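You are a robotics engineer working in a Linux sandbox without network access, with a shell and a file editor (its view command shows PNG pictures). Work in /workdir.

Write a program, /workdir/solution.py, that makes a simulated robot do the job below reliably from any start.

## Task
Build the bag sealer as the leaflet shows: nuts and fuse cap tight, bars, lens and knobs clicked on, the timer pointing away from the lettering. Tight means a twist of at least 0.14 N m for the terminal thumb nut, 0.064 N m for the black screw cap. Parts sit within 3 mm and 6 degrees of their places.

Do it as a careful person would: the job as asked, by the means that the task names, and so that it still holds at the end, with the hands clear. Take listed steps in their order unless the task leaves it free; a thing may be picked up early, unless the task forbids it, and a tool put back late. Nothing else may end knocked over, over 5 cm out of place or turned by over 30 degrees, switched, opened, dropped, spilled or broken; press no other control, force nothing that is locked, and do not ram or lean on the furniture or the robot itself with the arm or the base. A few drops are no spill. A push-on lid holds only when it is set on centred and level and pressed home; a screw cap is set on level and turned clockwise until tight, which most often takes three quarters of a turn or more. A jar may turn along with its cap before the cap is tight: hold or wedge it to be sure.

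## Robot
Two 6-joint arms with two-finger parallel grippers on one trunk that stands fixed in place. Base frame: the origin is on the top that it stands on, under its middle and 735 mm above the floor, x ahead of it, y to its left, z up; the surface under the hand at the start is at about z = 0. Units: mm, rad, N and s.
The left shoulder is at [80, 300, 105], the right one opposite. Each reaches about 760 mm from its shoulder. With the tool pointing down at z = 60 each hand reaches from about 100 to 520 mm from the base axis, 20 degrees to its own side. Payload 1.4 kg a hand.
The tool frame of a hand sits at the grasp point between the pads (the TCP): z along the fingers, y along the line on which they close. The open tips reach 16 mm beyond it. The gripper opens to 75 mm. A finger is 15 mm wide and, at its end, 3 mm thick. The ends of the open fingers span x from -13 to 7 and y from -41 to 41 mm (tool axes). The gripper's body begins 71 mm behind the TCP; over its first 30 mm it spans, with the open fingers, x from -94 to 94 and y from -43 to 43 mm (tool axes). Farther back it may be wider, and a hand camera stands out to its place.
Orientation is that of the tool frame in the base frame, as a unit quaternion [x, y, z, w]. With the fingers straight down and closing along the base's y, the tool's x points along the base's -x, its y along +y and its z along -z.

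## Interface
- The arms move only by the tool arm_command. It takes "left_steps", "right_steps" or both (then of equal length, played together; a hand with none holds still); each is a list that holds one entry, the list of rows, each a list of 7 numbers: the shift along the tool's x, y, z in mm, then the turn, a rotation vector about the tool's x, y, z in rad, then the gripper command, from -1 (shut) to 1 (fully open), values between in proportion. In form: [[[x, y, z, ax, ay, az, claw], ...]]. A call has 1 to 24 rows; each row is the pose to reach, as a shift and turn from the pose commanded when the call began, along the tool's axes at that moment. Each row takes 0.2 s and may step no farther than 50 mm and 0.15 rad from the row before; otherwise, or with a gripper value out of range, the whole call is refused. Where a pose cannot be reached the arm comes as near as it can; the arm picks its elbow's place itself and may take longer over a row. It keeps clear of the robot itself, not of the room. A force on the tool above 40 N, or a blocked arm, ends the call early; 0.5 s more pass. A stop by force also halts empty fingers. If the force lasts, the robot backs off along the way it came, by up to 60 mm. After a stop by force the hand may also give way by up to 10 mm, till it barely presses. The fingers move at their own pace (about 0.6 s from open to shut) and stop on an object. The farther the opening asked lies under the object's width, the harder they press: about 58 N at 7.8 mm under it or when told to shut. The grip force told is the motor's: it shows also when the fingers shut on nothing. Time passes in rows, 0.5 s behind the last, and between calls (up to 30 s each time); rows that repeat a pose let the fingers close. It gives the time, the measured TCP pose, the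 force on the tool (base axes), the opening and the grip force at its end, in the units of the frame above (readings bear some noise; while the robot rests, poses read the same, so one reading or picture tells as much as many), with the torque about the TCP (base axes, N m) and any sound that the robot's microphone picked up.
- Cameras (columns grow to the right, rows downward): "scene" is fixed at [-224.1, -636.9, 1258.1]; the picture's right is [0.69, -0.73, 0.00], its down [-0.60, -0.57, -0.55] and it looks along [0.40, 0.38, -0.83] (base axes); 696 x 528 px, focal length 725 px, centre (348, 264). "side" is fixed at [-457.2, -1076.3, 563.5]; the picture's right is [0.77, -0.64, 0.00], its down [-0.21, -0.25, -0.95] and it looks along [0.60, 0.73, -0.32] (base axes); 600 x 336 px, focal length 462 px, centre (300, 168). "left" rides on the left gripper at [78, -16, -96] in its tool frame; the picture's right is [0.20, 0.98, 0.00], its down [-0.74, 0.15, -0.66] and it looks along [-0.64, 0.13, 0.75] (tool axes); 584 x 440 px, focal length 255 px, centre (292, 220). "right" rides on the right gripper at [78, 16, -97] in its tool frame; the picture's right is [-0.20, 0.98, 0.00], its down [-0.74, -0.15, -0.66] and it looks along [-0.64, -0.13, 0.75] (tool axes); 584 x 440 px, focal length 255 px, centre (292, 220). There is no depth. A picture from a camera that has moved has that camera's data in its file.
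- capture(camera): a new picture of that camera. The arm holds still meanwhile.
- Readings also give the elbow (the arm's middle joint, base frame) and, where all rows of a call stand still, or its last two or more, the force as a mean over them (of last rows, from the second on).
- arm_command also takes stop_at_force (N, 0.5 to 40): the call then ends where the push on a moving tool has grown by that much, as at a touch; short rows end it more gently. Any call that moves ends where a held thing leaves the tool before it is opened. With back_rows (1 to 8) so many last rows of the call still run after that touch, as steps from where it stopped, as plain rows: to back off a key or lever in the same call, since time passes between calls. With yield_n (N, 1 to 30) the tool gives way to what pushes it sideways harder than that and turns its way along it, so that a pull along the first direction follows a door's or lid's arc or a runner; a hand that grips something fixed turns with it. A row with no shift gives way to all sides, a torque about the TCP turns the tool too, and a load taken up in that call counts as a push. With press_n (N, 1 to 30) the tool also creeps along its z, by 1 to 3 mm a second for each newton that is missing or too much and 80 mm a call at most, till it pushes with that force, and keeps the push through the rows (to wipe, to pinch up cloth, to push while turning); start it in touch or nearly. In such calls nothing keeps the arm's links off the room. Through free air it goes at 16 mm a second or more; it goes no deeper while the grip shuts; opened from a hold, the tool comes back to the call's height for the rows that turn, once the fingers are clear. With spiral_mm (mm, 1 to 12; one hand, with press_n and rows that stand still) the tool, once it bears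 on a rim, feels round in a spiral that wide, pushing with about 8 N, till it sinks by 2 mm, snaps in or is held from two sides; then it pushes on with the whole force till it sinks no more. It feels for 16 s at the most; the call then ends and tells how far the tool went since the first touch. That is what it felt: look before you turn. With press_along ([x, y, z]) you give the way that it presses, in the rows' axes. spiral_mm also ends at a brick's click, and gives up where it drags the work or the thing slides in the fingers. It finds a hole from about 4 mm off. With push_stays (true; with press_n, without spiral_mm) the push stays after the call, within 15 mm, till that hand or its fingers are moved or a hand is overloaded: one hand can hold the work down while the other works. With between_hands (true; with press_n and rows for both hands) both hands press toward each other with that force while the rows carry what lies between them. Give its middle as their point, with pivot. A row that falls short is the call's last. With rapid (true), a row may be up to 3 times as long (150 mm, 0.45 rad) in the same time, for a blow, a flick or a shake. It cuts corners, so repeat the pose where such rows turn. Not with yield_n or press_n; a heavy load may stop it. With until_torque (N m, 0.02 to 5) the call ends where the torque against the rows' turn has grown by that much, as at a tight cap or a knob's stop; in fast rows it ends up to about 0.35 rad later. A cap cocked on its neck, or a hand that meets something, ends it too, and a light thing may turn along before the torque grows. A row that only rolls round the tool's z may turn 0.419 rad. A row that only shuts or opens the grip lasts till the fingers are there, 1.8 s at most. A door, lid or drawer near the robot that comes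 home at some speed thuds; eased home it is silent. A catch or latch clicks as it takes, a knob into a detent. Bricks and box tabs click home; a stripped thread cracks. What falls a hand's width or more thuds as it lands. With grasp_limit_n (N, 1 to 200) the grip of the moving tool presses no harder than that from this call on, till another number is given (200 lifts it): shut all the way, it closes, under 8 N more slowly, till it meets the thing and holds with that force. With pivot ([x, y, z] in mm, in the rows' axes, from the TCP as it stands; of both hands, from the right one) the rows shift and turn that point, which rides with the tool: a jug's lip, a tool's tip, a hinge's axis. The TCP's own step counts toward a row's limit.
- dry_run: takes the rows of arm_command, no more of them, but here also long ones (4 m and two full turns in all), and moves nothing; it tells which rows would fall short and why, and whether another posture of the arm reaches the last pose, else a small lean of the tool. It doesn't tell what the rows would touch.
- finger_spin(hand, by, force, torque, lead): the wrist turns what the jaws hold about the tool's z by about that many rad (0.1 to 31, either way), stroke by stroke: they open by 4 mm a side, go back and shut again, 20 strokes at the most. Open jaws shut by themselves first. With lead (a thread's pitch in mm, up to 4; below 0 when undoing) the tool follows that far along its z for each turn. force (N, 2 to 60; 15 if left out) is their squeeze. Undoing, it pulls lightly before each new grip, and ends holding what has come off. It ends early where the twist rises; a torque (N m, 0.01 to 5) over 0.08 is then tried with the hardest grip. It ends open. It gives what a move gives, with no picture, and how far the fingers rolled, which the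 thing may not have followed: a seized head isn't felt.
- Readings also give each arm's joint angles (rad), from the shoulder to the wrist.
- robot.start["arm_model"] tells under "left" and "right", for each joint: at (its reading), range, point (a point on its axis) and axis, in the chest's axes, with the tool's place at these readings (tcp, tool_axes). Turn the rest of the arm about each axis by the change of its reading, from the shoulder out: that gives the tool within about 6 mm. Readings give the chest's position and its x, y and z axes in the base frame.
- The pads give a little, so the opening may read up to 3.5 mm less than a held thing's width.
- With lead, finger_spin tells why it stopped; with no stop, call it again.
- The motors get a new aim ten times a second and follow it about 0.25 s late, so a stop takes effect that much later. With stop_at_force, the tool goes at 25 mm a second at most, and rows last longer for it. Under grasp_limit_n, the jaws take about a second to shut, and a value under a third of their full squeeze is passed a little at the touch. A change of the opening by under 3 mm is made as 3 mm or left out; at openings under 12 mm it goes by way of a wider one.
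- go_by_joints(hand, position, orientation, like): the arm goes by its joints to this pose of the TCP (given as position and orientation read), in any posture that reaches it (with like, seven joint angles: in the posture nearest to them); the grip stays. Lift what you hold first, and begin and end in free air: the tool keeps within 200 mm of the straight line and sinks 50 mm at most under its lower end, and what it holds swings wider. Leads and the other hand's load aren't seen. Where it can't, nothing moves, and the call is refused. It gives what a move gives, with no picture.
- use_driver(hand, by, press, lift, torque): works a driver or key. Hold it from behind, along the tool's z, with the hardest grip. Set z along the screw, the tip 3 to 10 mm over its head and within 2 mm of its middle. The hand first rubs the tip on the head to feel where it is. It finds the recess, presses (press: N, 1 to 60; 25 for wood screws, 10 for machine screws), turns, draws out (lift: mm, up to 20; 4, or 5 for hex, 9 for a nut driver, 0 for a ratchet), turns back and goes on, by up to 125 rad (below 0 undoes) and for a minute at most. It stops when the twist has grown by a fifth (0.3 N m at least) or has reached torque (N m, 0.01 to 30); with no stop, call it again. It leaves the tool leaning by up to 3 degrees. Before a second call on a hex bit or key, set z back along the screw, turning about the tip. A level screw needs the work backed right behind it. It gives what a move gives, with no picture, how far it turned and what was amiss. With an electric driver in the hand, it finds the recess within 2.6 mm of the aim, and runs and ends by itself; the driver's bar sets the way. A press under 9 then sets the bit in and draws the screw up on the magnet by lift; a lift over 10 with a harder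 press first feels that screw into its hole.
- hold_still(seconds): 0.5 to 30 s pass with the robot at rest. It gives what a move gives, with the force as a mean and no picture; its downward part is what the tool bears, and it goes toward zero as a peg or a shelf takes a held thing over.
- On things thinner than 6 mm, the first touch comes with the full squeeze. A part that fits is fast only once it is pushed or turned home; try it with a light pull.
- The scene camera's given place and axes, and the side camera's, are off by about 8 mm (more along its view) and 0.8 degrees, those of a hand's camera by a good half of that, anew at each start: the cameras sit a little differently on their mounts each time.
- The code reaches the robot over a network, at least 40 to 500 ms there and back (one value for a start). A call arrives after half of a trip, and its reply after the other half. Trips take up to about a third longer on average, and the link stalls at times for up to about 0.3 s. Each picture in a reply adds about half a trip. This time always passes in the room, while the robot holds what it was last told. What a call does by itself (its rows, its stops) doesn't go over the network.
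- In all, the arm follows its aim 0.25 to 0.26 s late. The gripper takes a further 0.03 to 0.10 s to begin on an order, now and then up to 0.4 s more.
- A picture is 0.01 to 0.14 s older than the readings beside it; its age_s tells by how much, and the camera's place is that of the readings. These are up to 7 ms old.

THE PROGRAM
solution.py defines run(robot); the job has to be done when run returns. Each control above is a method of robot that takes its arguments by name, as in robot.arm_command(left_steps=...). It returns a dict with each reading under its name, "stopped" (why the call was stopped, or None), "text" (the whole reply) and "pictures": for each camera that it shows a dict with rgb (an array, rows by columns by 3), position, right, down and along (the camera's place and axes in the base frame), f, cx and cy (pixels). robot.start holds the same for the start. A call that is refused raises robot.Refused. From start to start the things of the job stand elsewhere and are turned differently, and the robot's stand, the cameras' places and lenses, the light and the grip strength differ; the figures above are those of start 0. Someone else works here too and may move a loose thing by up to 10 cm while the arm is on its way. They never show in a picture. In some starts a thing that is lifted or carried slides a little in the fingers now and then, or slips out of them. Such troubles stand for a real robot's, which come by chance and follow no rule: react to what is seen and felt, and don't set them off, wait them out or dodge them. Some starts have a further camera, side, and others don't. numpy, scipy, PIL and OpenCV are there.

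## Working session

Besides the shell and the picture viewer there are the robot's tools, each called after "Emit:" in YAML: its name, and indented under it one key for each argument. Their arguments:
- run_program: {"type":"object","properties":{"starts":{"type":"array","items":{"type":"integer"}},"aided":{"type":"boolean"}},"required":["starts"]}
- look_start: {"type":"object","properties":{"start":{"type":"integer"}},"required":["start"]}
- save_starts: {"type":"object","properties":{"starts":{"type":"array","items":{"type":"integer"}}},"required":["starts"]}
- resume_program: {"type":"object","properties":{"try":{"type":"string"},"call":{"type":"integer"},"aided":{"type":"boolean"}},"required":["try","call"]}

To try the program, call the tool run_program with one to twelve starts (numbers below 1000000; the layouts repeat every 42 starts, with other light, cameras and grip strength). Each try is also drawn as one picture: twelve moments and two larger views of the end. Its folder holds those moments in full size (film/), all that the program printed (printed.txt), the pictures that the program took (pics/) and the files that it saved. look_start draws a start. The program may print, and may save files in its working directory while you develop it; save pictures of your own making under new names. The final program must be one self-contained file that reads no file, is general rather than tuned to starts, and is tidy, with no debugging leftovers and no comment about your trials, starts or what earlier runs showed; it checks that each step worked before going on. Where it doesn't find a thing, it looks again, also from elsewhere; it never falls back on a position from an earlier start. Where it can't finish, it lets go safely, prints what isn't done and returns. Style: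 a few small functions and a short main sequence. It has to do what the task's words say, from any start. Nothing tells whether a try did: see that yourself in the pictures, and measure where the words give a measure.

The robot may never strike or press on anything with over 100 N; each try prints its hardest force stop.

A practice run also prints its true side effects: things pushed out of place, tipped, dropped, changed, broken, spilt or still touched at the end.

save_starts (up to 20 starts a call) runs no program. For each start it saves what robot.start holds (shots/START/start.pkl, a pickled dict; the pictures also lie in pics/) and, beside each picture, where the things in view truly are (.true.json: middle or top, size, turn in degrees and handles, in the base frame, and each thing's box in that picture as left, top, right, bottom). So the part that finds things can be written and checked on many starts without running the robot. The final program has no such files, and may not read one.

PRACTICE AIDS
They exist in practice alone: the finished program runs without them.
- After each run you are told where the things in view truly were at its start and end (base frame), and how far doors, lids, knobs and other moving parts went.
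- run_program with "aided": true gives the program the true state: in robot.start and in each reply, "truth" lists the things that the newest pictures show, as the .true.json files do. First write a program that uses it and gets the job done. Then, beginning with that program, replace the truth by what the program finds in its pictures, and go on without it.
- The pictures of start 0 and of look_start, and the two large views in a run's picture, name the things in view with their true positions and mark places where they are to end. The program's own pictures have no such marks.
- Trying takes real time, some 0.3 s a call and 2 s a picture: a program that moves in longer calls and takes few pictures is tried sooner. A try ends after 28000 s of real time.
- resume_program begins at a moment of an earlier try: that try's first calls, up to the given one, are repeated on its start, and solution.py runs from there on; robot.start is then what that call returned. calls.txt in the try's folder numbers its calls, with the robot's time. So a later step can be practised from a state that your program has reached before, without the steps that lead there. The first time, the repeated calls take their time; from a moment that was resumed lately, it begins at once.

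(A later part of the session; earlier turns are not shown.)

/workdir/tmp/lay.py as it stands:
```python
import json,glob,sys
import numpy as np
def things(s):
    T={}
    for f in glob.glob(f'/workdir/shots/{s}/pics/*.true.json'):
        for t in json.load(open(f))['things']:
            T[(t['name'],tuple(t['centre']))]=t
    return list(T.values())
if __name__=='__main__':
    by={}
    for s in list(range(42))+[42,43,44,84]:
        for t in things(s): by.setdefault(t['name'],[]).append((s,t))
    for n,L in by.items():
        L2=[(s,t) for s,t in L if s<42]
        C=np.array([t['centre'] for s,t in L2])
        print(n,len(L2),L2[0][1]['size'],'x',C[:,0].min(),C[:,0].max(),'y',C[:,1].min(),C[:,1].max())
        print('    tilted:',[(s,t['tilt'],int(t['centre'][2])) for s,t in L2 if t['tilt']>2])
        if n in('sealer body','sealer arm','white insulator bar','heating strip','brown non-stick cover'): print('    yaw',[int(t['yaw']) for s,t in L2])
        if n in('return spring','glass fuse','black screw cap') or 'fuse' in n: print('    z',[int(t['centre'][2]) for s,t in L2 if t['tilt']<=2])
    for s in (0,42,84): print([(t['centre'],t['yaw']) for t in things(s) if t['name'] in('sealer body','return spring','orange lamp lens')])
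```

Emit:
run_program:
  starts: [0]
  aided: true

```text
start 0: the program ran to its end; ended at 8 s after 15 calls; force stops 0; side effects: none; picture: runs/005_start0/film.png
truly, at the start (base frame, mm): sealer body middle [277.0, -54.0, 53.0], turned -83.0 degrees; white insulator bar middle [352.0, 306.0, 14.0], turned -88.0 degrees; heating strip middle [406.0, 308.0, 17.0], turned -88.0 degrees; brown non-stick cover middle [458.0, 309.0, 16.0], turned -88.0 degrees; return spring middle [175.0, 240.0, 21.0], turned 144.0 degrees; sealer arm middle [443.0, 8.0, 31.0], turned -93.0 degrees; red hinge pin middle [310.0, -449.0, 15.0], turned -159.0 degrees; terminal thumb nut middle [236.0, 310.0, 7.0], turned -8.0 degrees; terminal thumb nut middle [470.0, 391.0, 13.0], turned -90.0 degrees; clamp bar middle [405.0, -320.0, 21.0], turned -90.0 degrees; clamp bar middle [453.0, -320.0, 21.0], turned -90.0 degrees; black push knob middle [422.0, -417.0, 23.0], turned -30.0 degrees; black screw cap middle [371.0, -481.0, 11.0], turned -85.0 degrees; orange lamp lens middle [294.0, -335.0, 14.0], turned -166.0 degrees; white timer knob middle [292.0, -382.0, 15.0], turned 78.0 degrees; sealer parts tray middle [374.0, 307.0, 9.0], turned -88.0 degrees
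truly, at the end (base frame, mm): sealer body middle [277.0, -54.0, 53.0], turned -83.0 degrees; white insulator bar middle [352.0, 306.0, 14.0], turned -88.0 degrees; heating strip middle [406.0, 308.0, 17.0], turned -88.0 degrees; brown non-stick cover middle [458.0, 309.0, 16.0], turned -88.0 degrees; return spring middle [175.0, 240.0, 21.0], turned 144.0 degrees; sealer arm middle [443.0, 8.0, 31.0], turned -93.0 degrees; red hinge pin middle [310.0, -449.0, 15.0], turned -159.0 degrees; terminal thumb nut middle [236.0, 310.0, 7.0], turned -8.0 degrees; terminal thumb nut middle [470.0, 391.0, 13.0], turned -90.0 degrees; clamp bar middle [405.0, -320.0, 21.0], turned -90.0 degrees; clamp bar middle [453.0, -320.0, 21.0], turned -90.0 degrees; black push knob middle [422.0, -417.0, 23.0], turned -30.0 degrees; black screw cap middle [371.0, -481.0, 11.0], turned -85.0 degrees; orange lamp lens middle [294.0, -335.0, 14.0], turned -166.0 degrees; white timer knob middle [292.0, -382.0, 15.0], turned 78.0 degrees; sealer parts tray middle [374.0, 307.0, 9.0], turned -88.0 degrees
['Refused', 'start']
right move [ 380 -300  220] err [ 12.7   6.7 -75.7] [ 0.9  1.6 -0.5] None [] 1.0 0.32
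t: 1.0
left_position: [398.7, 293.4, 117.1]
left_orientation: [-0.003, 1.0, -0.006, -0.003]
left_wrist_force: [-0.4, 0.9, 0.5]
left_wrist_torque: [0.0, 0.0, 0.0]
left_finger_gap: 75.0
left_grasp_force: 0.1
left_joint angles: [0.01, 0.44, 0.0, 1.319, 1.389, 1.559, 0.016]
left_elbow: [192.1, 298.9, 343.9]
right_position: [392.7, -293.3, 144.3]
right_orientation: [0.004, 1.0, 0.008, -0.014]
right_wrist_force: [-1.0, -0.1, -3.0]
right_wrist_torque: [0.04, -0.02, -0.05]
right_finger_gap: 75.0
right_grasp_force: 0.0
right_joint angles: [0.01, 0.447, 0.0, 1.204, 1.518, 1.555, 0.019]
right_elbow: [194.0, -298.9, 343.2]
right hand out of reach, approached as far as the arm can: row 2 (row 2: joint 4 at its end (1 is at the shoulder); short by 36.0 mm and 0.0 rad)
right joints allow a turn about the tool's z of: [2.094, -2.094]
chest position: [0.1, 0.0, 104.9]
chest axes: [[1.0, 0.0, 0.0], [0.0, 1.0, 0.0], [0.0, 0.0, 1.0]]
right move [ 440 -120  200] err [ -47.2 -168.1  -54.2] [ 0.9  1.5 -0.1] None [] 1.8 0.25
cap 0.35 ['stopped', 'text', 'taken', 'truth', 'pictures'] None
right move [ 450 -120  230] err [ -48.6 -135.5  -72.4] [ 1.  13.3  0.9] None [] 2.8 0.3
cap 0.28 ['stopped', 'text', 'taken', 'truth', 'pictures'] None
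right move [450 -20 230] err [ -46.3 -216.   -66.7] [ 0.9 11.8  0.8] None [] 3.7 0.27
cap 0.26 ['stopped', 'text', 'taken', 'truth', 'pictures'] None
right move [450  80 230] err [ -45.6 -295.6  -61.3] [ 0.9 10.3  0.7] None [] 4.5 0.27
cap 0.26 ['stopped', 'text', 'taken', 'truth', 'pictures'] None
right move [450  80 140] err [ -38.2 -220.5   24. ] [1.2 3.6 0.9] None [] 5.8 0.34
cap 0.4 ['stopped', 'text', 'taken', 'truth', 'pictures'] None
right move [450 -20 140] err [ -31.7 -103.1   20.7] [0.8 2.3 0.2] None [] 6.8 0.28
cap 0.28 ['stopped', 'text', 'taken', 'truth', 'pictures'] None
right move [ 450 -120  140] err [-4.1  3.4 -0.1] [ 0.   0.9 -0.5] None [] 7.8 0.29
cap 0.28 ['stopped', 'text', 'taken', 'truth', 'pictures'] None
taken
```

```bash
cd /workdir; ls runs/005_start0 runs/005_start0/pics runs/005_start0/film; cat runs/005_start0/calls.txt | cut -c1-200; 
cat > kin.py <<'E'
import numpy as np, pickle
from scipy.spatial.transform import Rotation as Rot
S=pickle.load(open('/workdir/shots/0/start.pkl','rb'))
class Kin:
    def __init__(s,m,chest=(0,0,105)):
        idx=[0,1,3,4,5,6]
        s.at=np.array(m['at'])[idx]; s.rng=np.array(m['range'])[idx]
        s.pt=np.array(m['point'])[idx]+chest; s.ax=np.array(m['axis'])[idx]; s.ax/=np.linalg.norm(s.ax,axis=1)[:,None]
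        s.tcp=np.array(m['tcp'])+chest; s.R=Rot.from_matrix(np.array(m['tool_axes']).T).as_matrix()
    def fk(s,q,jac=False):
        R=np.eye(3); t=np.zeros(3); A=[];P=[]
        for i in range(6):
            A.append(R@s.ax[i]); P.append(R@s.pt[i]+t)
            Ri=Rot.from_rotvec(s.ax[i]*(q[i]-s.at[i])).as_matrix()
            t=R@(s.pt[i]-Ri@s.pt[i])+t; R=R@Ri
        p=R@s.tcp+t; Rt=R@s.R
        if not jac: return p,Rt
        A=np.array(A);P=np.array(P)
        return p,Rt,np.vstack([np.cross(A,p-P).T,A.T]),P
    def ik(s,p,R,q=None):
        q=s.at.copy() if q is None else q.copy()
        for it in range(60):
            p1,R1,J,_=s.fk(q,True)
            e=np.r_[(p-p1)/200,Rot.from_matrix(R@R1.T).as_rotvec()]
            if np.abs(e).max()<1e-4: return q,True
            J=J.copy(); J[:3]/=200
            dq=np.linalg.solve(J.T@J+1e-3*np.eye(6),J.T@e); dq*=min(1,0.4/np.abs(dq).max())
            q=q+dq
        return q,False
    def margin(s,q): return np.minimum(q-s.rng[:,0],s.rng[:,1]-q)
K={h:Kin(S['arm_model'][h]) for h in('left','right')}
DOWN=np.diag([-1.,1,-1])
def ori(pitch=0,yaw=0):
    return Rot.from_euler('z',yaw,degrees=True).as_matrix()@Rot.from_euler('y',-pitch,degrees=True).as_matrix()@DOWN
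if __name__=='__main__':
    k=K['right']
    print('max z by radial distance from joint1 axis & pitch')
    for pitch in (-20,-10,0,10,20,30,45,60,90):
        row=[]
        for r in range(100,620,40):
            ok=[z for z in range(0,460,10) if (lambda a:a[1] and k.margin(a[0]).min()>0.01)(k.ik(np.array([60+r,-300,z]),ori(pitch)))]
            row.append(f'{r}:{min(ok)}-{max(ok)}' if ok else f'{r}:-')
        print(pitch,' '.join(row))
E
time python3 kin.py
```

```text
runs/005_start0:
calls.txt
film
film.png
pics
printed.txt
solution.py

runs/005_start0/film:
00_0s.png
01_0s.png
02_0s.png
03_6s.png
04_6s.png
05_6s.png
06_6s.png
07_6s.png
08_6s.png
09_8s.png
10_8s.png
11_8s.png

runs/005_start0/pics:
000_left.json
000_left.png
000_right.json
000_right.png
000_scene.json
000_scene.png
000_side.json
000_side.png
003_right.json
003_right.png
005_right.json
005_right.png
007_right.json
007_right.png
009_right.json
009_right.png
012_right.json
012_right.png
014_right.json
014_right.png
016_right.json
016_right.png
1 1.0 s arm_command
2 1.8 s arm_command
3 1.8 s capture
4 2.8 s arm_command
5 2.9 s capture
6 3.7 s arm_command
7 3.8 s capture
8 4.5 s arm_command
9 4.6 s capture
10 5.8 s arm_command
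11 5.9 s capture
12 6.8 s arm_command
13 6.8 s capture
14 7.8 s arm_command
15 7.9 s capture
max z by radial distance from joint1 axis & pitch
-20 100:0-110 140:0-110 180:0-110 220:0-100 260:0-90 300:0-60 340:0-30 380:- 420:- 460:- 500:- 540:- 580:-
-10 100:0-130 140:0-140 180:0-140 220:0-140 260:0-130 300:0-110 340:0-90 380:0-60 420:0-0 460:- 500:- 540:- 580:-
0 100:0-140 140:0-160 180:0-170 220:0-170 260:0-170 300:0-160 340:0-150 380:0-120 420:0-80 460:0-30 500:- 540:- 580:-
10 100:0-160 140:0-190 180:0-200 220:0-210 260:0-210 300:0-210 340:0-200 380:0-180 420:0-150 460:0-110 500:0-40 540:- 580:-
20 100:0-190 140:0-220 180:0-240 220:0-250 260:0-250 300:0-250 340:0-250 380:0-230 420:0-210 460:0-180 500:0-130 540:0-50 580:-
30 100:0-220 140:0-250 180:0-280 220:0-290 260:0-300 300:0-300 340:0-300 380:0-280 420:0-270 460:0-240 500:0-200 540:0-140 580:0-70
45 100:70-280 140:0-320 180:0-340 220:0-360 260:0-370 300:0-370 340:0-370 380:0-360 420:0-340 460:0-320 500:0-290 540:0-250 580:0-200
60 100:160-370 140:120-400 180:50-420 220:40-440 260:20-440 300:0-440 340:0-440 380:0-430 420:0-410 460:0-390 500:0-370 540:0-340 580:0-300
90 100:310-450 140:290-450 180:250-450 220:190-450 260:150-450 300:140-450 340:100-450 380:80-450 420:70-450 460:50-450 500:30-450 540:0-450 580:0-450
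real	0m38.423s
user	0m38.543s
sys	0m0.040s
```

```bash
cd /workdir; cat > solution.py <<'E'
import numpy as np, time
from scipy.spatial.transform import Rotation as Rot
from PIL import Image
DOWN=np.diag([-1.,1,-1])
class Arm:
    def __init__(s,robot,side):
        s.r=robot; s.side=side; s.last=robot.start; s.claw=1.0
    def pose(s):
        return np.array(s.last[s.side+'_position']), Rot.from_quat(s.last[s.side+'_orientation']).as_matrix()
    def move(s,p,R,step=35,**kw):
        p0,R0=s.pose()
        d=R0.T@(np.array(p)-p0); rv=Rot.from_matrix(R0.T@R).as_rotvec()
        n=int(max(1,np.ceil(np.linalg.norm(d)/step),np.ceil(np.linalg.norm(rv)/0.13)))
        rows=[[*(d*k/n),*(rv*k/n),s.claw] for k in range(1,n+1)]
        t=time.time()
        s.last=s.r.arm_command(**{s.side+'_steps':[[list(map(float,r)) for r in rows]]},**kw)
        p1,R1=s.pose()
        print(s.side,'move',np.round(p),'err',np.round(p1-p,1),np.round(np.degrees(Rot.from_matrix(R1@R.T).as_rotvec()),1),s.last['stopped'],s.last['t'])
def ori(pitch=0,yaw=0):
    return Rot.from_euler('z',yaw,degrees=True).as_matrix()@Rot.from_euler('y',-pitch,degrees=True).as_matrix()@DOWN
def run(robot):
    L=Arm(robot,'left'); R=Arm(robot,'right')
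    R.move([400,-300,170],ori(20))
    for p,o in [([430,-100,230],ori(30,0)),([450,0,200],ori(30,0)),([490,80,200],ori(40,10)),([490,0,200],ori(40,10)),([490,-90,200],ori(40,0)),([480,-90,130],ori(30,0)),([480,-10,130],ori(30,10)),([480,70,130],ori(35,15))]:
        R.move(p,o)
        c=robot.capture(camera='right')
    c=robot.capture(camera='scene')
E
```

```text
(no output)
```

Emit:
run_program:
  starts: [0]

```text
start 0: the program ran to its end; ended at 12 s after 18 calls; force stops 0; side effects: none; picture: runs/006_start0/film.png
truly, at the start (base frame, mm): sealer body middle [277.0, -54.0, 53.0], turned -83.0 degrees; white insulator bar middle [352.0, 306.0, 14.0], turned -88.0 degrees; heating strip middle [406.0, 308.0, 17.0], turned -88.0 degrees; brown non-stick cover middle [458.0, 309.0, 16.0], turned -88.0 degrees; return spring middle [175.0, 240.0, 21.0], turned 144.0 degrees; sealer arm middle [443.0, 8.0, 31.0], turned -93.0 degrees; red hinge pin middle [310.0, -449.0, 15.0], turned -159.0 degrees; terminal thumb nut middle [236.0, 310.0, 7.0], turned -8.0 degrees; terminal thumb nut middle [470.0, 391.0, 13.0], turned -90.0 degrees; clamp bar middle [405.0, -320.0, 21.0], turned -90.0 degrees; clamp bar middle [453.0, -320.0, 21.0], turned -90.0 degrees; black push knob middle [422.0, -417.0, 23.0], turned -30.0 degrees; black screw cap middle [371.0, -481.0, 11.0], turned -85.0 degrees; orange lamp lens middle [294.0, -335.0, 14.0], turned -166.0 degrees; white timer knob middle [292.0, -382.0, 15.0], turned 78.0 degrees; sealer parts tray middle [374.0, 307.0, 9.0], turned -88.0 degrees
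truly, at the end (base frame, mm): sealer body middle [277.0, -54.0, 53.0], turned -83.0 degrees; white insulator bar middle [352.0, 306.0, 14.0], turned -88.0 degrees; heating strip middle [406.0, 308.0, 17.0], turned -88.0 degrees; brown non-stick cover middle [458.0, 309.0, 16.0], turned -88.0 degrees; return spring middle [175.0, 240.0, 21.0], turned 144.0 degrees; sealer arm middle [443.0, 8.0, 31.0], turned -93.0 degrees; red hinge pin middle [310.0, -449.0, 15.0], turned -159.0 degrees; terminal thumb nut middle [236.0, 310.0, 7.0], turned -8.0 degrees; terminal thumb nut middle [470.0, 391.0, 13.0], turned -90.0 degrees; clamp bar middle [405.0, -320.0, 21.0], turned -90.0 degrees; clamp bar middle [453.0, -320.0, 21.0], turned -90.0 degrees; black push knob middle [422.0, -417.0, 23.0], turned -30.0 degrees; black screw cap middle [371.0, -481.0, 11.0], turned -85.0 degrees; orange lamp lens middle [294.0, -335.0, 14.0], turned -166.0 degrees; white timer knob middle [292.0, -382.0, 15.0], turned 78.0 degrees; sealer parts tray middle [374.0, 307.0, 9.0], turned -88.0 degrees
right move [ 400 -300  170] err [-3.7  6.1  2.7] [ 1.1  1.5 -0. ] None 1.2
right move [ 430 -100  230] err [-0.5 -3.3 -4.7] [ 0.4 -1.8  2.1] None 3.0
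right move [450   0 200] err [  3.3 -22.   -2.9] [-0.8  0.1 -0.6] None 4.4
right move [490  80 200] err [-37.2 -97.9  -6.3] [ -2.   10.2 -10.4] None 5.3
right move [490   0 200] err [-2.5  1.6 -7.2] [-0.3  1.1 -2.1] None 6.3
right move [490 -90 200] err [4.2 1.3 3.8] [-0.3 -1.1  0.9] None 7.6
right move [480 -90 130] err [ 3.  -2.6 18.8] [-0.4 -2.8  1.6] None 8.8
right move [480 -10 130] err [ 4.4  0.8 -2.6] [ 1.1 -0.6 -0.6] None 10.1
right move [480  70 130] err [ 1.4  5.5 -1.1] [1.9 1.  1.2] None 11.3
```

```bash
cd /workdir; cat > mont.py <<'E'
import sys
from PIL import Image, ImageDraw
def mont(files,cols,out='/workdir/tmp/m.png',rot=0,scale=1.0,crop=None):
    ims=[Image.open(f).convert('RGB') if isinstance(f,str) else Image.fromarray(f) for f in files]
    if crop: ims=[i.crop(crop) for i in ims]
    if rot: ims=[i.rotate(rot,expand=True) for i in ims]
    if scale!=1: ims=[i.resize((int(i.width*scale),int(i.height*scale)),Image.LANCZOS) for i in ims]
    w=max(i.width for i in ims);h=max(i.height for i in ims)
    W=Image.new('RGB',(w*cols,h*((len(ims)+cols-1)//cols)))
    for k,i in enumerate(ims):
        if isinstance(files[k],str): ImageDraw.Draw(i).text((3,3),files[k].split('/')[-1][:-4],fill=(255,255,0))
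        W.paste(i,((k%cols)*w,(k//cols)*h))
    W.save(out)
if __name__=='__main__':
    import argparse
    a=argparse.ArgumentParser(); a.add_argument('f',nargs='+'); a.add_argument('-c',type=int,default=3); a.add_argument('-r',type=int,default=0); a.add_argument('-s',type=float,default=1); a.add_argument('-k',type=int,nargs=4)
    a=a.parse_args(); mont(a.f,a.c,rot=a.r,scale=a.s,crop=a.k)
E
ls runs/006_start0/pics/*.png; python3 mont.py -r 180 $(ls runs/006_start0/pics/*right.png | tail -8) -c 3
```

```text
runs/006_start0/pics/000_left.png
runs/006_start0/pics/000_right.png
runs/006_start0/pics/000_scene.png
runs/006_start0/pics/000_side.png
runs/006_start0/pics/003_right.png
runs/006_start0/pics/005_right.png
runs/006_start0/pics/008_right.png
runs/006_start0/pics/010_right.png
runs/006_start0/pics/012_right.png
runs/006_start0/pics/014_right.png
runs/006_start0/pics/016_right.png
runs/006_start0/pics/019_right.png
runs/006_start0/pics/020_scene.png
```

View /workdir/tmp/m.png

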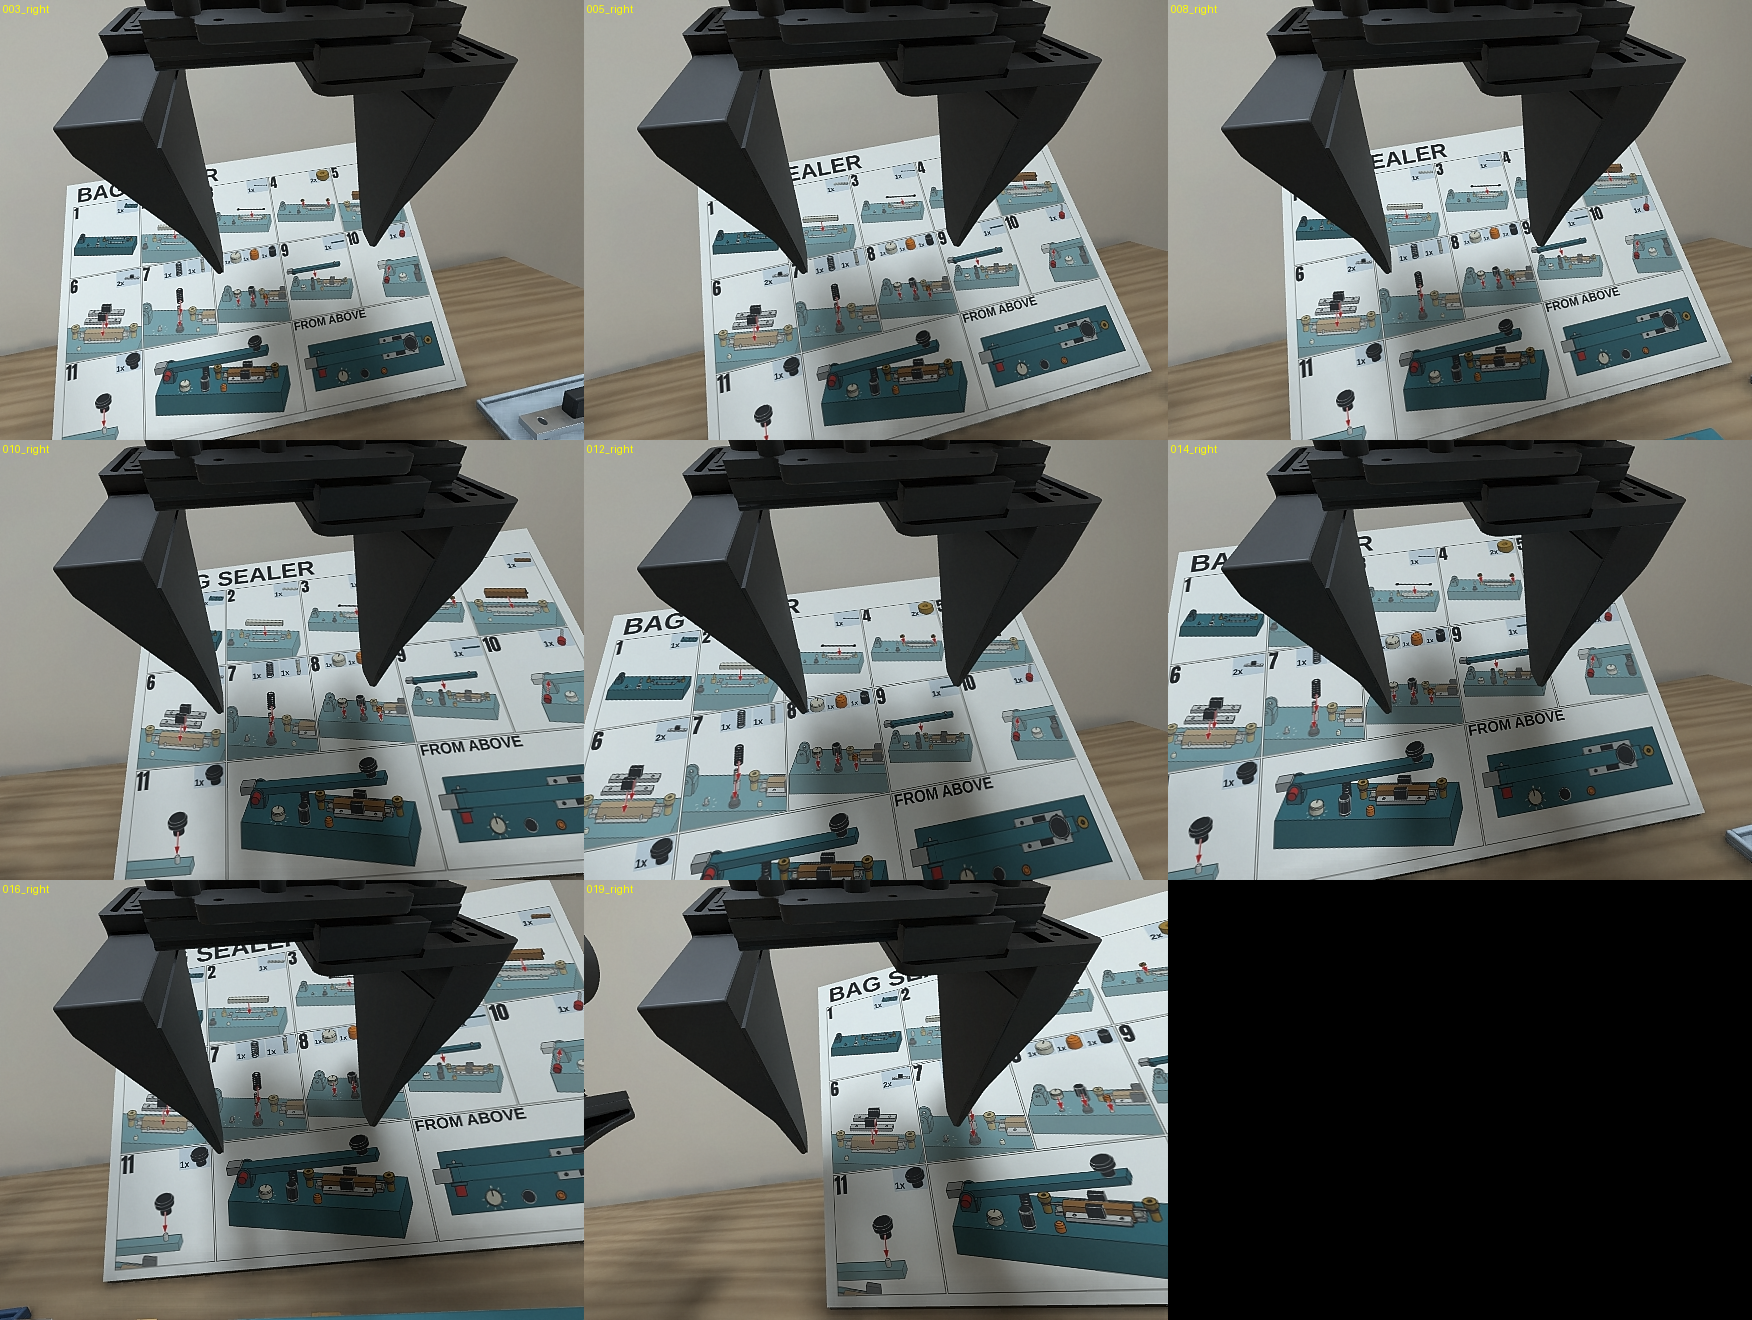

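```bash
cd /workdir; python3 - <<'E'
from PIL import Image
P='runs/006_start0/pics/%03d_right.png'
def c(n,box,s):
    i=Image.open(P%n).rotate(180).crop(box); return i.resize((int(i.width*s),int(i.height*s)),Image.LANCZOS)
W=Image.new('RGB',(1900,1300))
W.paste(c(19,(235,100,584,430),3),(0,0))
W.paste(c(12,(200,150,490,440),2.9),(1050,0))
W.paste(c(14,(290,260,540,400),3.2),(1050,850))
W.paste(c(10,(400,90,584,190),3),(0,995))
W.paste(c(12,(0,290,210,390),3),(470,995))
W.save('tmp/m.png')
E
```

```text
(no output)
```

View /workdir/tmp/m.png

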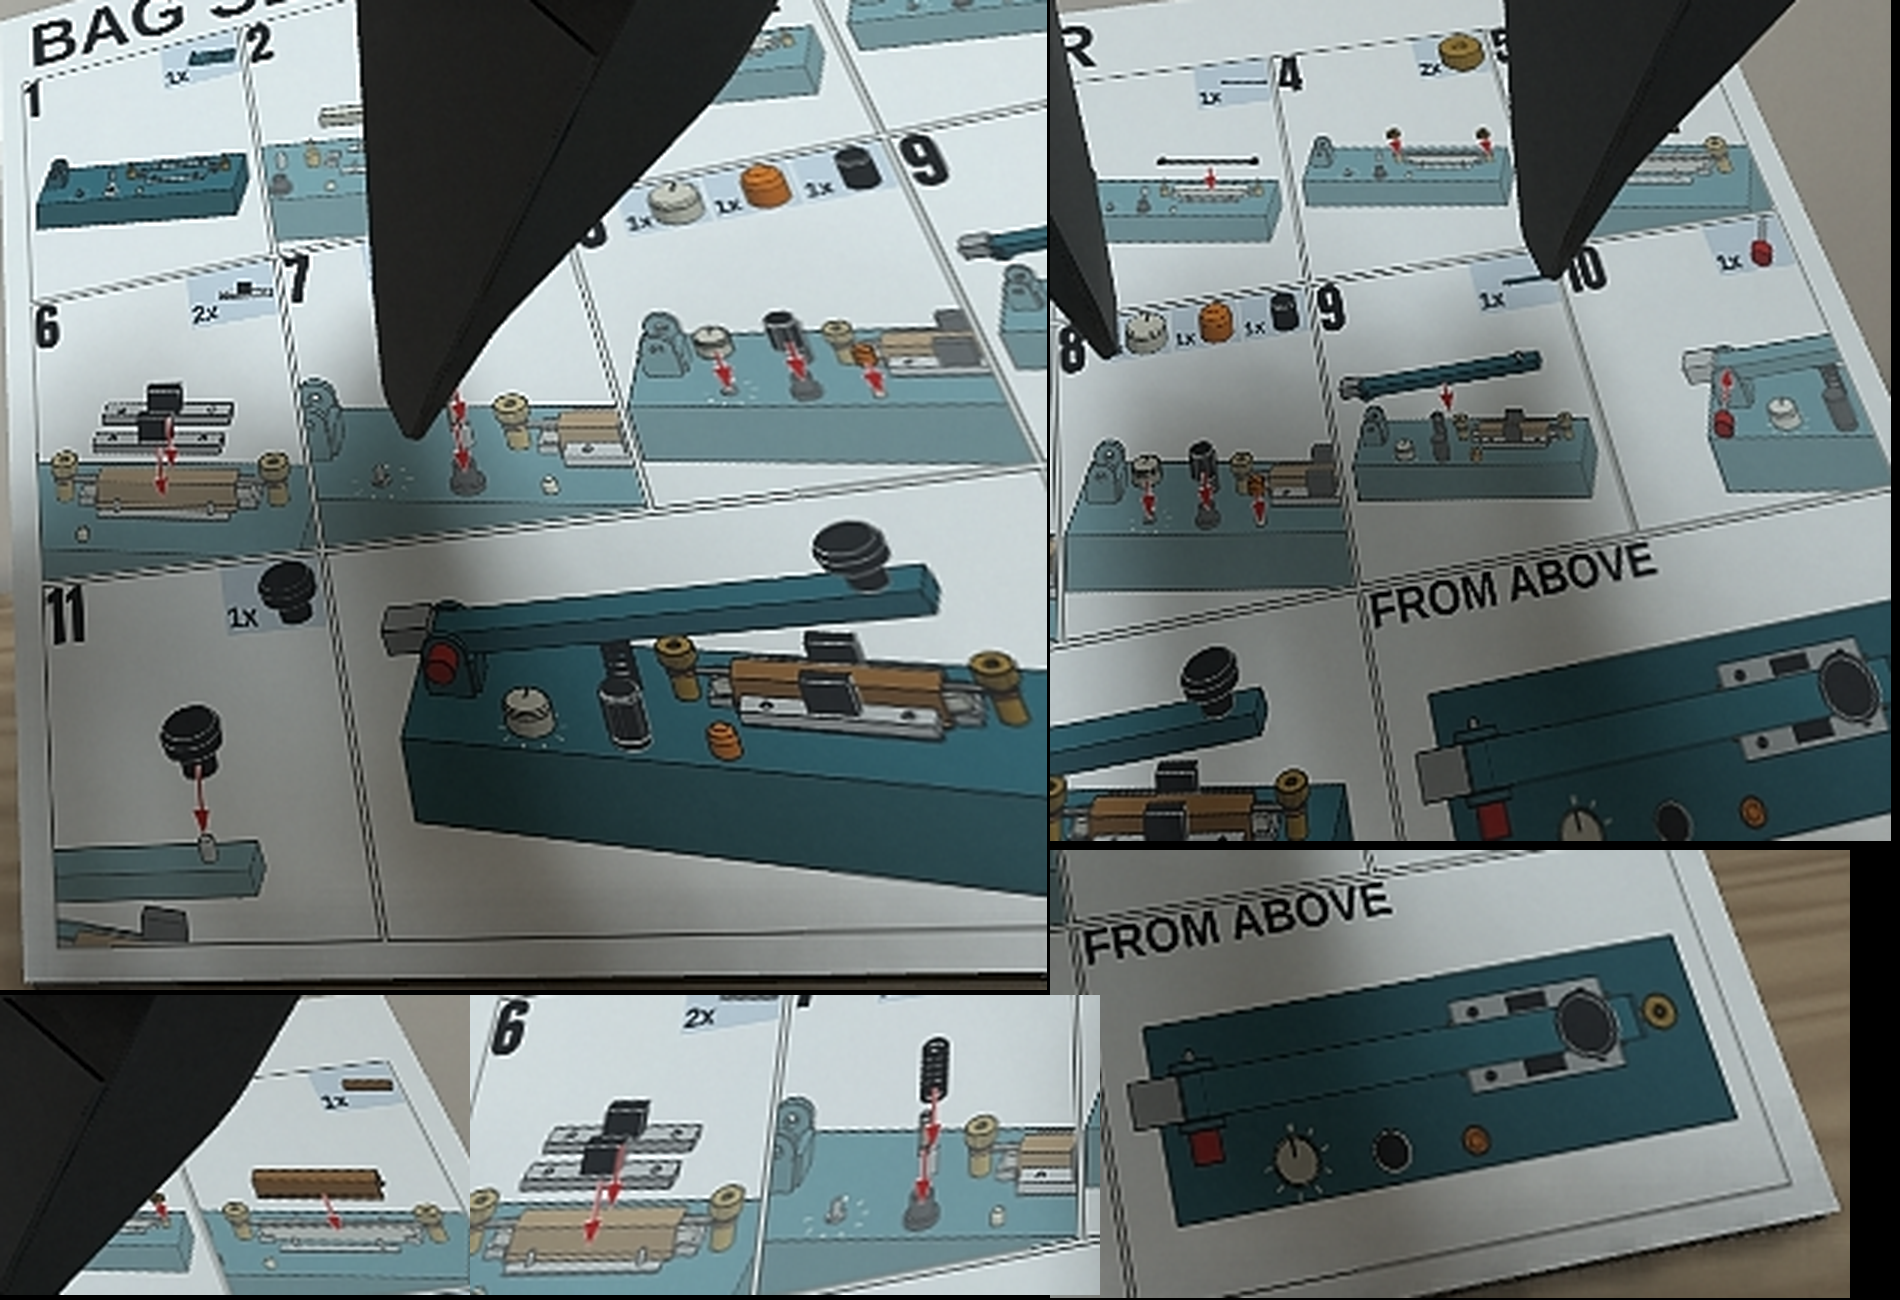

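```bash
cd /workdir
cat > solution.py <<'E'
import numpy as np, time
from scipy.spatial.transform import Rotation as Rot
DOWN=np.diag([-1.,1,-1])
class Arm:
    def __init__(s,robot,side):
        s.r=robot; s.side=side; s.last=robot.start; s.claw=1.0
    def pose(s):
        return np.array(s.last[s.side+'_position']), Rot.from_quat(s.last[s.side+'_orientation']).as_matrix()
    def rows(s,rows,**kw):
        s.last=s.r.arm_command(**{s.side+'_steps':[[list(map(float,r))+[s.claw] for r in rows]]},**kw)
    def move(s,p,R,step=35,**kw):
        p0,R0=s.pose()
        d=R0.T@(np.array(p)-p0); rv=Rot.from_matrix(R0.T@R).as_rotvec()
        n=int(max(1,np.ceil(np.linalg.norm(d)/step),np.ceil(np.linalg.norm(rv)/0.13)))
        s.rows([[*(d*k/n),*(rv*k/n)] for k in range(1,n+1)],**kw)
    def show(s,tag):
        p,R=s.pose()
        print(tag,p,np.round(np.degrees(Rot.from_matrix(R@DOWN.T).as_rotvec()),1),s.last[s.side+'_joint angles'],s.last[s.side+'_wrist_force'])
def ori(pitch=0,yaw=0):
    return Rot.from_euler('z',yaw,degrees=True).as_matrix()@Rot.from_euler('y',-pitch,degrees=True).as_matrix()@DOWN
def run(robot):
    R=Arm(robot,'right')
    R.move([300,-150,140],ori(0)); R.show('start')
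    for ax in range(3):
        c=0
        for d in [2]*5+[-2]*10+[2]*5:
            r=np.zeros(6); r[ax]=d; c+=d
            R.rows([r]); R.show(f'ax{ax} {c:3d}')
    R.rows([np.zeros(6)]*5); R.show('rest')
    R.last=robot.hold_still(seconds=5); R.show('rest')
E
```

```text
(no output)
```

Emit:
run_program:
  starts: [0]

```text
start 0: the program ran to its end; ended at 55 s after 63 calls; force stops 0; side effects: none; picture: runs/007_start0/film.png
truly, at the start (base frame, mm): sealer body middle [277.0, -54.0, 53.0], turned -83.0 degrees; white insulator bar middle [352.0, 306.0, 14.0], turned -88.0 degrees; heating strip middle [406.0, 308.0, 17.0], turned -88.0 degrees; brown non-stick cover middle [458.0, 309.0, 16.0], turned -88.0 degrees; return spring middle [175.0, 240.0, 21.0], turned 144.0 degrees; sealer arm middle [443.0, 8.0, 31.0], turned -93.0 degrees; red hinge pin middle [310.0, -449.0, 15.0], turned -159.0 degrees; terminal thumb nut middle [236.0, 310.0, 7.0], turned -8.0 degrees; terminal thumb nut middle [470.0, 391.0, 13.0], turned -90.0 degrees; clamp bar middle [405.0, -320.0, 21.0], turned -90.0 degrees; clamp bar middle [453.0, -320.0, 21.0], turned -90.0 degrees; black push knob middle [422.0, -417.0, 23.0], turned -30.0 degrees; black screw cap middle [371.0, -481.0, 11.0], turned -85.0 degrees; orange lamp lens middle [294.0, -335.0, 14.0], turned -166.0 degrees; white timer knob middle [292.0, -382.0, 15.0], turned 78.0 degrees; sealer parts tray middle [374.0, 307.0, 9.0], turned -88.0 degrees
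truly, at the end (base frame, mm): sealer body middle [277.0, -54.0, 53.0], turned -83.0 degrees; white insulator bar middle [352.0, 306.0, 14.0], turned -88.0 degrees; heating strip middle [406.0, 308.0, 17.0], turned -88.0 degrees; brown non-stick cover middle [458.0, 309.0, 16.0], turned -88.0 degrees; return spring middle [175.0, 240.0, 21.0], turned 144.0 degrees; sealer arm middle [443.0, 8.0, 31.0], turned -93.0 degrees; red hinge pin middle [310.0, -449.0, 15.0], turned -159.0 degrees; fuse middle [285.0, -290.0, 22.0], turned -90.0 degrees; terminal thumb nut middle [236.0, 310.0, 7.0], turned -8.0 degrees; terminal thumb nut middle [470.0, 391.0, 13.0], turned -90.0 degrees; clamp bar middle [405.0, -320.0, 21.0], turned -90.0 degrees; clamp bar middle [453.0, -320.0, 21.0], turned -90.0 degrees; black push knob middle [422.0, -417.0, 23.0], turned -30.0 degrees; black screw cap middle [371.0, -481.0, 11.0], turned -85.0 degrees; orange lamp lens middle [294.0, -335.0, 14.0], turned -166.0 degrees; white timer knob middle [292.0, -382.0, 15.0], turned 78.0 degrees
0.1]
ax1   0 [ 298.6 -152.   138.4] [0.1 1.1 0.1] [0.476, 0.195, 0.0, 1.56, 1.401, 1.56, 0.475] [1.0, -1.1, -0.6]
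ax2   2 [ 298.6 -151.9  138.3] [0.1 1.1 0.1] [0.478, 0.195, 0.0, 1.56, 1.401, 1.56, 0.475] [1.3, -0.8, 0.6]
ax2   4 [ 300.1 -151.   138.1] [0.3 0.7 0.1] [0.478, 0.195, 0.0, 1.562, 1.395, 1.56, 0.475] [2.0, -0.3, 1.7]
ax2   6 [ 301.7 -150.2  137.1] [0.5 0.3 0.1] [0.478, 0.195, 0.0, 1.564, 1.384, 1.56, 0.475] [3.2, 0.3, 2.3]
ax2   8 [ 301.3 -150.1  134.6] [0.5 0.5 0.1] [0.478, 0.195, 0.0, 1.574, 1.377, 1.56, 0.476] [3.7, 1.7, 2.5]
ax2  10 [ 301.2 -150.3  133. ] [0.5 0.5 0.1] [0.478, 0.195, 0.0, 1.581, 1.37, 1.56, 0.476] [4.1, 1.2, 2.8]
ax2   8 [ 301.2 -150.2  133. ] [0.5 0.5 0.2] [0.478, 0.195, 0.0, 1.581, 1.37, 1.56, 0.476] [3.1, 0.6, 1.3]
ax2   6 [ 301.2 -150.3  133. ] [0.5 0.5 0.2] [0.478, 0.195, 0.0, 1.581, 1.37, 1.56, 0.475] [1.9, -0.2, -0.9]
ax2   4 [ 301.1 -150.3  133.1] [0.5 0.5 0.2] [0.478, 0.195, 0.0, 1.581, 1.37, 1.56, 0.475] [0.2, 0.1, -1.3]
ax2   2 [ 300.  -150.8  133.3] [0.3 0.7 0.2] [0.478, 0.195, 0.0, 1.581, 1.375, 1.56, 0.475] [-1.1, -0.8, -2.2]
ax2   0 [ 298.1 -151.7  134. ] [0.1 1.1 0.2] [0.478, 0.195, 0.0, 1.58, 1.384, 1.56, 0.475] [-2.6, -2.1, -3.4]
ax2  -2 [ 298.7 -151.6  136.7] [0.1 1.1 0.2] [0.478, 0.195, 0.0, 1.567, 1.395, 1.56, 0.475] [-2.7, -1.7, -4.1]
ax2  -4 [ 298.2 -151.6  138.6] [0.1 1.1 0.2] [0.478, 0.195, 0.0, 1.56, 1.403, 1.56, 0.475] [-2.0, -2.5, -2.8]
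ax2  -6 [ 298.9 -151.4  141.4] [0.2 0.9 0.2] [0.478, 0.195, 0.0, 1.55, 1.41, 1.56, 0.475] [-3.1, -3.3, -3.8]
ax2  -8 [ 298.9 -151.1  143.6] [0.2 0.9 0.2] [0.478, 0.195, 0.0, 1.539, 1.417, 1.56, 0.475] [-2.6, -3.0, -4.9]
ax2 -10 [ 299.4 -150.9  145.6] [0.3 0.8 0.2] [0.478, 0.195, 0.0, 1.531, 1.426, 1.56, 0.475] [-2.0, -3.8, -3.2]
ax2  -8 [ 299.1 -151.   145.7] [0.2 0.8 0.2] [0.478, 0.195, 0.0, 1.531, 1.426, 1.56, 0.475] [0.5, -0.8, -0.9]
ax2  -6 [ 299.2 -150.9  145.7] [0.3 0.8 0.2] [0.48, 0.195, 0.0, 1.531, 1.426, 1.56, 0.475] [0.0, -0.1, -0.9]
ax2  -4 [ 299.2 -150.9  145.6] [0.3 0.8 0.2] [0.48, 0.195, 0.0, 1.532, 1.426, 1.56, 0.475] [2.5, 0.6, 1.2]
ax2  -2 [ 300.5 -150.2  145.1] [0.5 0.5 0.2] [0.48, 0.194, 0.0, 1.532, 1.417, 1.56, 0.476] [3.3, 0.9, 3.5]
ax2   0 [ 300.9 -150.2  143.2] [0.5 0.3 0.2] [0.48, 0.195, 0.0, 1.539, 1.408, 1.56, 0.476] [2.6, 0.4, 3.8]
rest [ 301.1 -150.   143. ] [0.5 0.3 0.2] [0.48, 0.194, 0.0, 1.541, 1.407, 1.56, 0.476] [2.6, 1.0, 3.0]
rest [ 300.8 -150.   142.7] [0.5 0.5 0.3] [0.482, 0.194, 0.0, 1.543, 1.407, 1.56, 0.476] [2.9, 0.5, 2.2]
```

```bash
cd /workdir; head -41 runs/007_start0/printed.txt | cut -c1-130
```

```text
start [ 301.4 -147.7  140.1] [0.8 0.9 1.9] [0.485, 0.206, 0.0, 1.539, 1.403, 1.552, 0.45] [4.5, 2.3, 2.2]
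ax0   2 [ 299.5 -147.6  138.6] [0.3 1.  0.7] [0.489, 0.204, 0.0, 1.548, 1.401, 1.557, 0.475] [5.9, 2.3, 1.6]
ax0   4 [ 298.6 -147.7  138.4] [0.2 1.1 0.7] [0.489, 0.202, 0.0, 1.552, 1.401, 1.557, 0.476] [5.5, 2.1, 2.2]
ax0   6 [ 297.  -148.5  139.6] [0.3 1.  0.3] [0.489, 0.192, 0.0, 1.56, 1.401, 1.557, 0.482] [5.9, 1.6, 2.5]
ax0   8 [ 294.1 -149.3  138.9] [0.2 1.1 0.3] [0.49, 0.185, 0.0, 1.573, 1.401, 1.559, 0.485] [5.8, 2.0, 2.4]
ax0  10 [ 291.3 -150.5  138.3] [0.1 1.3 0.3] [0.492, 0.176, 0.0, 1.587, 1.4, 1.559, 0.487] [5.7, 1.2, 2.4]
ax0   8 [ 291.3 -150.5  138.4] [0.1 1.3 0.3] [0.492, 0.176, 0.0, 1.585, 1.4, 1.559, 0.487] [1.9, 0.1, 1.7]
ax0   6 [ 291.4 -150.4  138.5] [0.1 1.3 0.3] [0.492, 0.176, 0.0, 1.585, 1.401, 1.559, 0.487] [0.6, -0.7, -0.7]
ax0   4 [ 291.8 -150.8  138.6] [0.1 1.3 0.2] [0.49, 0.176, 0.0, 1.583, 1.401, 1.559, 0.487] [-1.1, -1.2, -1.6]
ax0   2 [ 291.9 -151.   138.4] [0.1 1.3 0.1] [0.489, 0.178, 0.0, 1.583, 1.401, 1.559, 0.487] [-2.4, -2.0, -2.7]
ax0   0 [ 294.1 -150.5  140. ] [0.3 1.  0. ] [0.487, 0.178, 0.0, 1.574, 1.401, 1.559, 0.487] [-4.4, -2.3, -3.5]
ax0  -2 [ 294.6 -150.4  140.3] [0.3 0.9 0. ] [0.487, 0.18, 0.0, 1.571, 1.401, 1.559, 0.487] [-6.5, -1.8, -3.7]
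ax0  -4 [ 295.6 -149.6  139.6] [0.2 1.  0. ] [0.487, 0.187, 0.0, 1.566, 1.403, 1.559, 0.487] [-5.7, -1.0, -2.6]
ax0  -6 [ 297.8 -148.9  140.5] [ 0.3  0.8 -0.1] [0.485, 0.192, 0.0, 1.557, 1.403, 1.559, 0.487] [-7.1, -1.5, -3.6]
ax0  -8 [ 300.4 -148.7  141.1] [ 0.5  0.6 -0.2] [0.483, 0.197, 0.0, 1.546, 1.403, 1.559, 0.487] [-5.5, -1.4, -3.0]
ax0 -10 [ 304.  -147.5  141.1] [ 0.5  0.5 -0.3] [0.48, 0.209, 0.0, 1.532, 1.405, 1.559, 0.485] [-6.2, -1.9, -3.9]
ax0  -8 [ 304.  -147.6  141.1] [ 0.5  0.5 -0.3] [0.48, 0.208, 0.0, 1.532, 1.403, 1.559, 0.485] [-3.5, -0.6, -1.9]
ax0  -6 [ 303.9 -147.5  141. ] [ 0.6  0.3 -0.3] [0.48, 0.208, 0.0, 1.532, 1.403, 1.559, 0.485] [-0.6, 0.7, -0.4]
ax0  -4 [ 303.6 -147.1  141. ] [ 0.6  0.3 -0.2] [0.482, 0.208, 0.0, 1.534, 1.403, 1.559, 0.485] [0.9, 0.5, -0.4]
ax0  -2 [ 303.1 -147.2  141. ] [ 0.5  0.3 -0.1] [0.483, 0.206, 0.0, 1.534, 1.403, 1.559, 0.485] [2.6, 1.5, 1.9]
ax0   0 [ 301.7 -147.4  139.7] [0.5 0.7 0. ] [0.485, 0.206, 0.0, 1.543, 1.401, 1.559, 0.485] [4.3, 2.0, 2.6]
ax1   2 [ 301.5 -147.3  139.7] [0.5 0.7 0. ] [0.485, 0.206, 0.0, 1.543, 1.401, 1.559, 0.485] [4.2, 0.7, 1.8]
ax1   4 [ 300.7 -146.3  139.8] [0.3 0.7 0.2] [0.489, 0.206, 0.0, 1.543, 1.401, 1.559, 0.485] [2.7, 0.6, 2.2]
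ax1   6 [ 300.4 -145.9  139.6] [0.3 0.8 0.3] [0.492, 0.206, 0.0, 1.541, 1.403, 1.559, 0.487] [0.4, -0.5, 0.6]
ax1   8 [ 299.7 -144.2  139.9] [0.3 0.8 0.3] [0.497, 0.206, 0.0, 1.541, 1.403, 1.559, 0.492] [-0.7, -2.1, -0.8]
ax1  10 [ 298.7 -142.6  139.9] [0.3 0.7 0.3] [0.503, 0.206, 0.0, 1.541, 1.403, 1.559, 0.497] [-0.9, -1.7, -0.2]
ax1   8 [ 298.7 -142.5  139.9] [0.3 0.7 0.2] [0.503, 0.206, 0.0, 1.541, 1.403, 1.559, 0.499] [-0.6, -0.6, -0.5]
ax1   6 [ 299.1 -143.1  139.9] [0.5 0.7 0.1] [0.501, 0.206, 0.0, 1.541, 1.403, 1.559, 0.499] [0.7, 0.3, -0.3]
ax1   4 [ 299.5 -143.5  139.8] [0.5 0.7 0. ] [0.499, 0.206, 0.0, 1.541, 1.403, 1.559, 0.497] [1.4, 1.2, 0.4]
ax1   2 [ 299.6 -143.8  139.8] [0.5 0.7 0. ] [0.497, 0.206, 0.0, 1.541, 1.401, 1.559, 0.497] [2.6, 1.3, 0.8]
ax1   0 [ 299.7 -144.1  139.7] [ 0.5  0.7 -0.1] [0.497, 0.206, 0.0, 1.543, 1.401, 1.559, 0.497] [2.4, 3.2, 1.8]
ax1  -2 [ 300.6 -145.2  139.8] [ 0.3  0.7 -0.2] [0.492, 0.206, 0.0, 1.543, 1.401, 1.56, 0.497] [3.3, 3.6, 2.5]
ax1  -4 [ 300.6 -147.9  138.4] [ 0.2  1.  -0.3] [0.485, 0.206, 0.0, 1.548, 1.401, 1.56, 0.49] [5.4, 4.0, 2.9]
ax1  -6 [ 300.5 -149.9  137.9] [ 0.1  1.1 -0.3] [0.478, 0.204, 0.0, 1.552, 1.401, 1.56, 0.485] [4.2, 3.9, 2.3]
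ax1  -8 [ 300.5 -152.5  139.1] [ 0.2  0.9 -0.5] [0.471, 0.197, 0.0, 1.557, 1.401, 1.56, 0.478] [5.5, 4.4, 2.6]
ax1 -10 [ 300.7 -153.7  138.9] [ 0.2  1.  -0.3] [0.469, 0.195, 0.0, 1.559, 1.401, 1.56, 0.475] [4.8, 4.2, 2.5]
ax1  -8 [ 300.  -153.7  138.2] [ 0.1  1.1 -0.3] [0.469, 0.195, 0.0, 1.562, 1.401, 1.56, 0.475] [4.6, 3.1, 2.0]
ax1  -6 [ 299.7 -153.4  138.3] [ 0.1  1.1 -0.2] [0.469, 0.195, 0.0, 1.562, 1.401, 1.56, 0.475] [3.3, 1.7, 2.5]
ax1  -4 [ 299.2 -152.8  138.1] [ 0.1  1.1 -0.1] [0.473, 0.195, 0.0, 1.562, 1.401, 1.56, 0.475] [3.3, 0.8, 1.6]
ax1  -2 [ 299.  -152.5  138.2] [0.1 1.1 0. ] [0.475, 0.195, 0.0, 1.56, 1.401, 1.56, 0.475] [1.1, -0.7, 0.1]
ax1   0 [ 298.6 -152.   138.4] [0.1 1.1 0.1] [0.476, 0.195, 0.0, 1.56, 1.401, 1.56, 0.475] [1.0, -1.1, -0.6]
```

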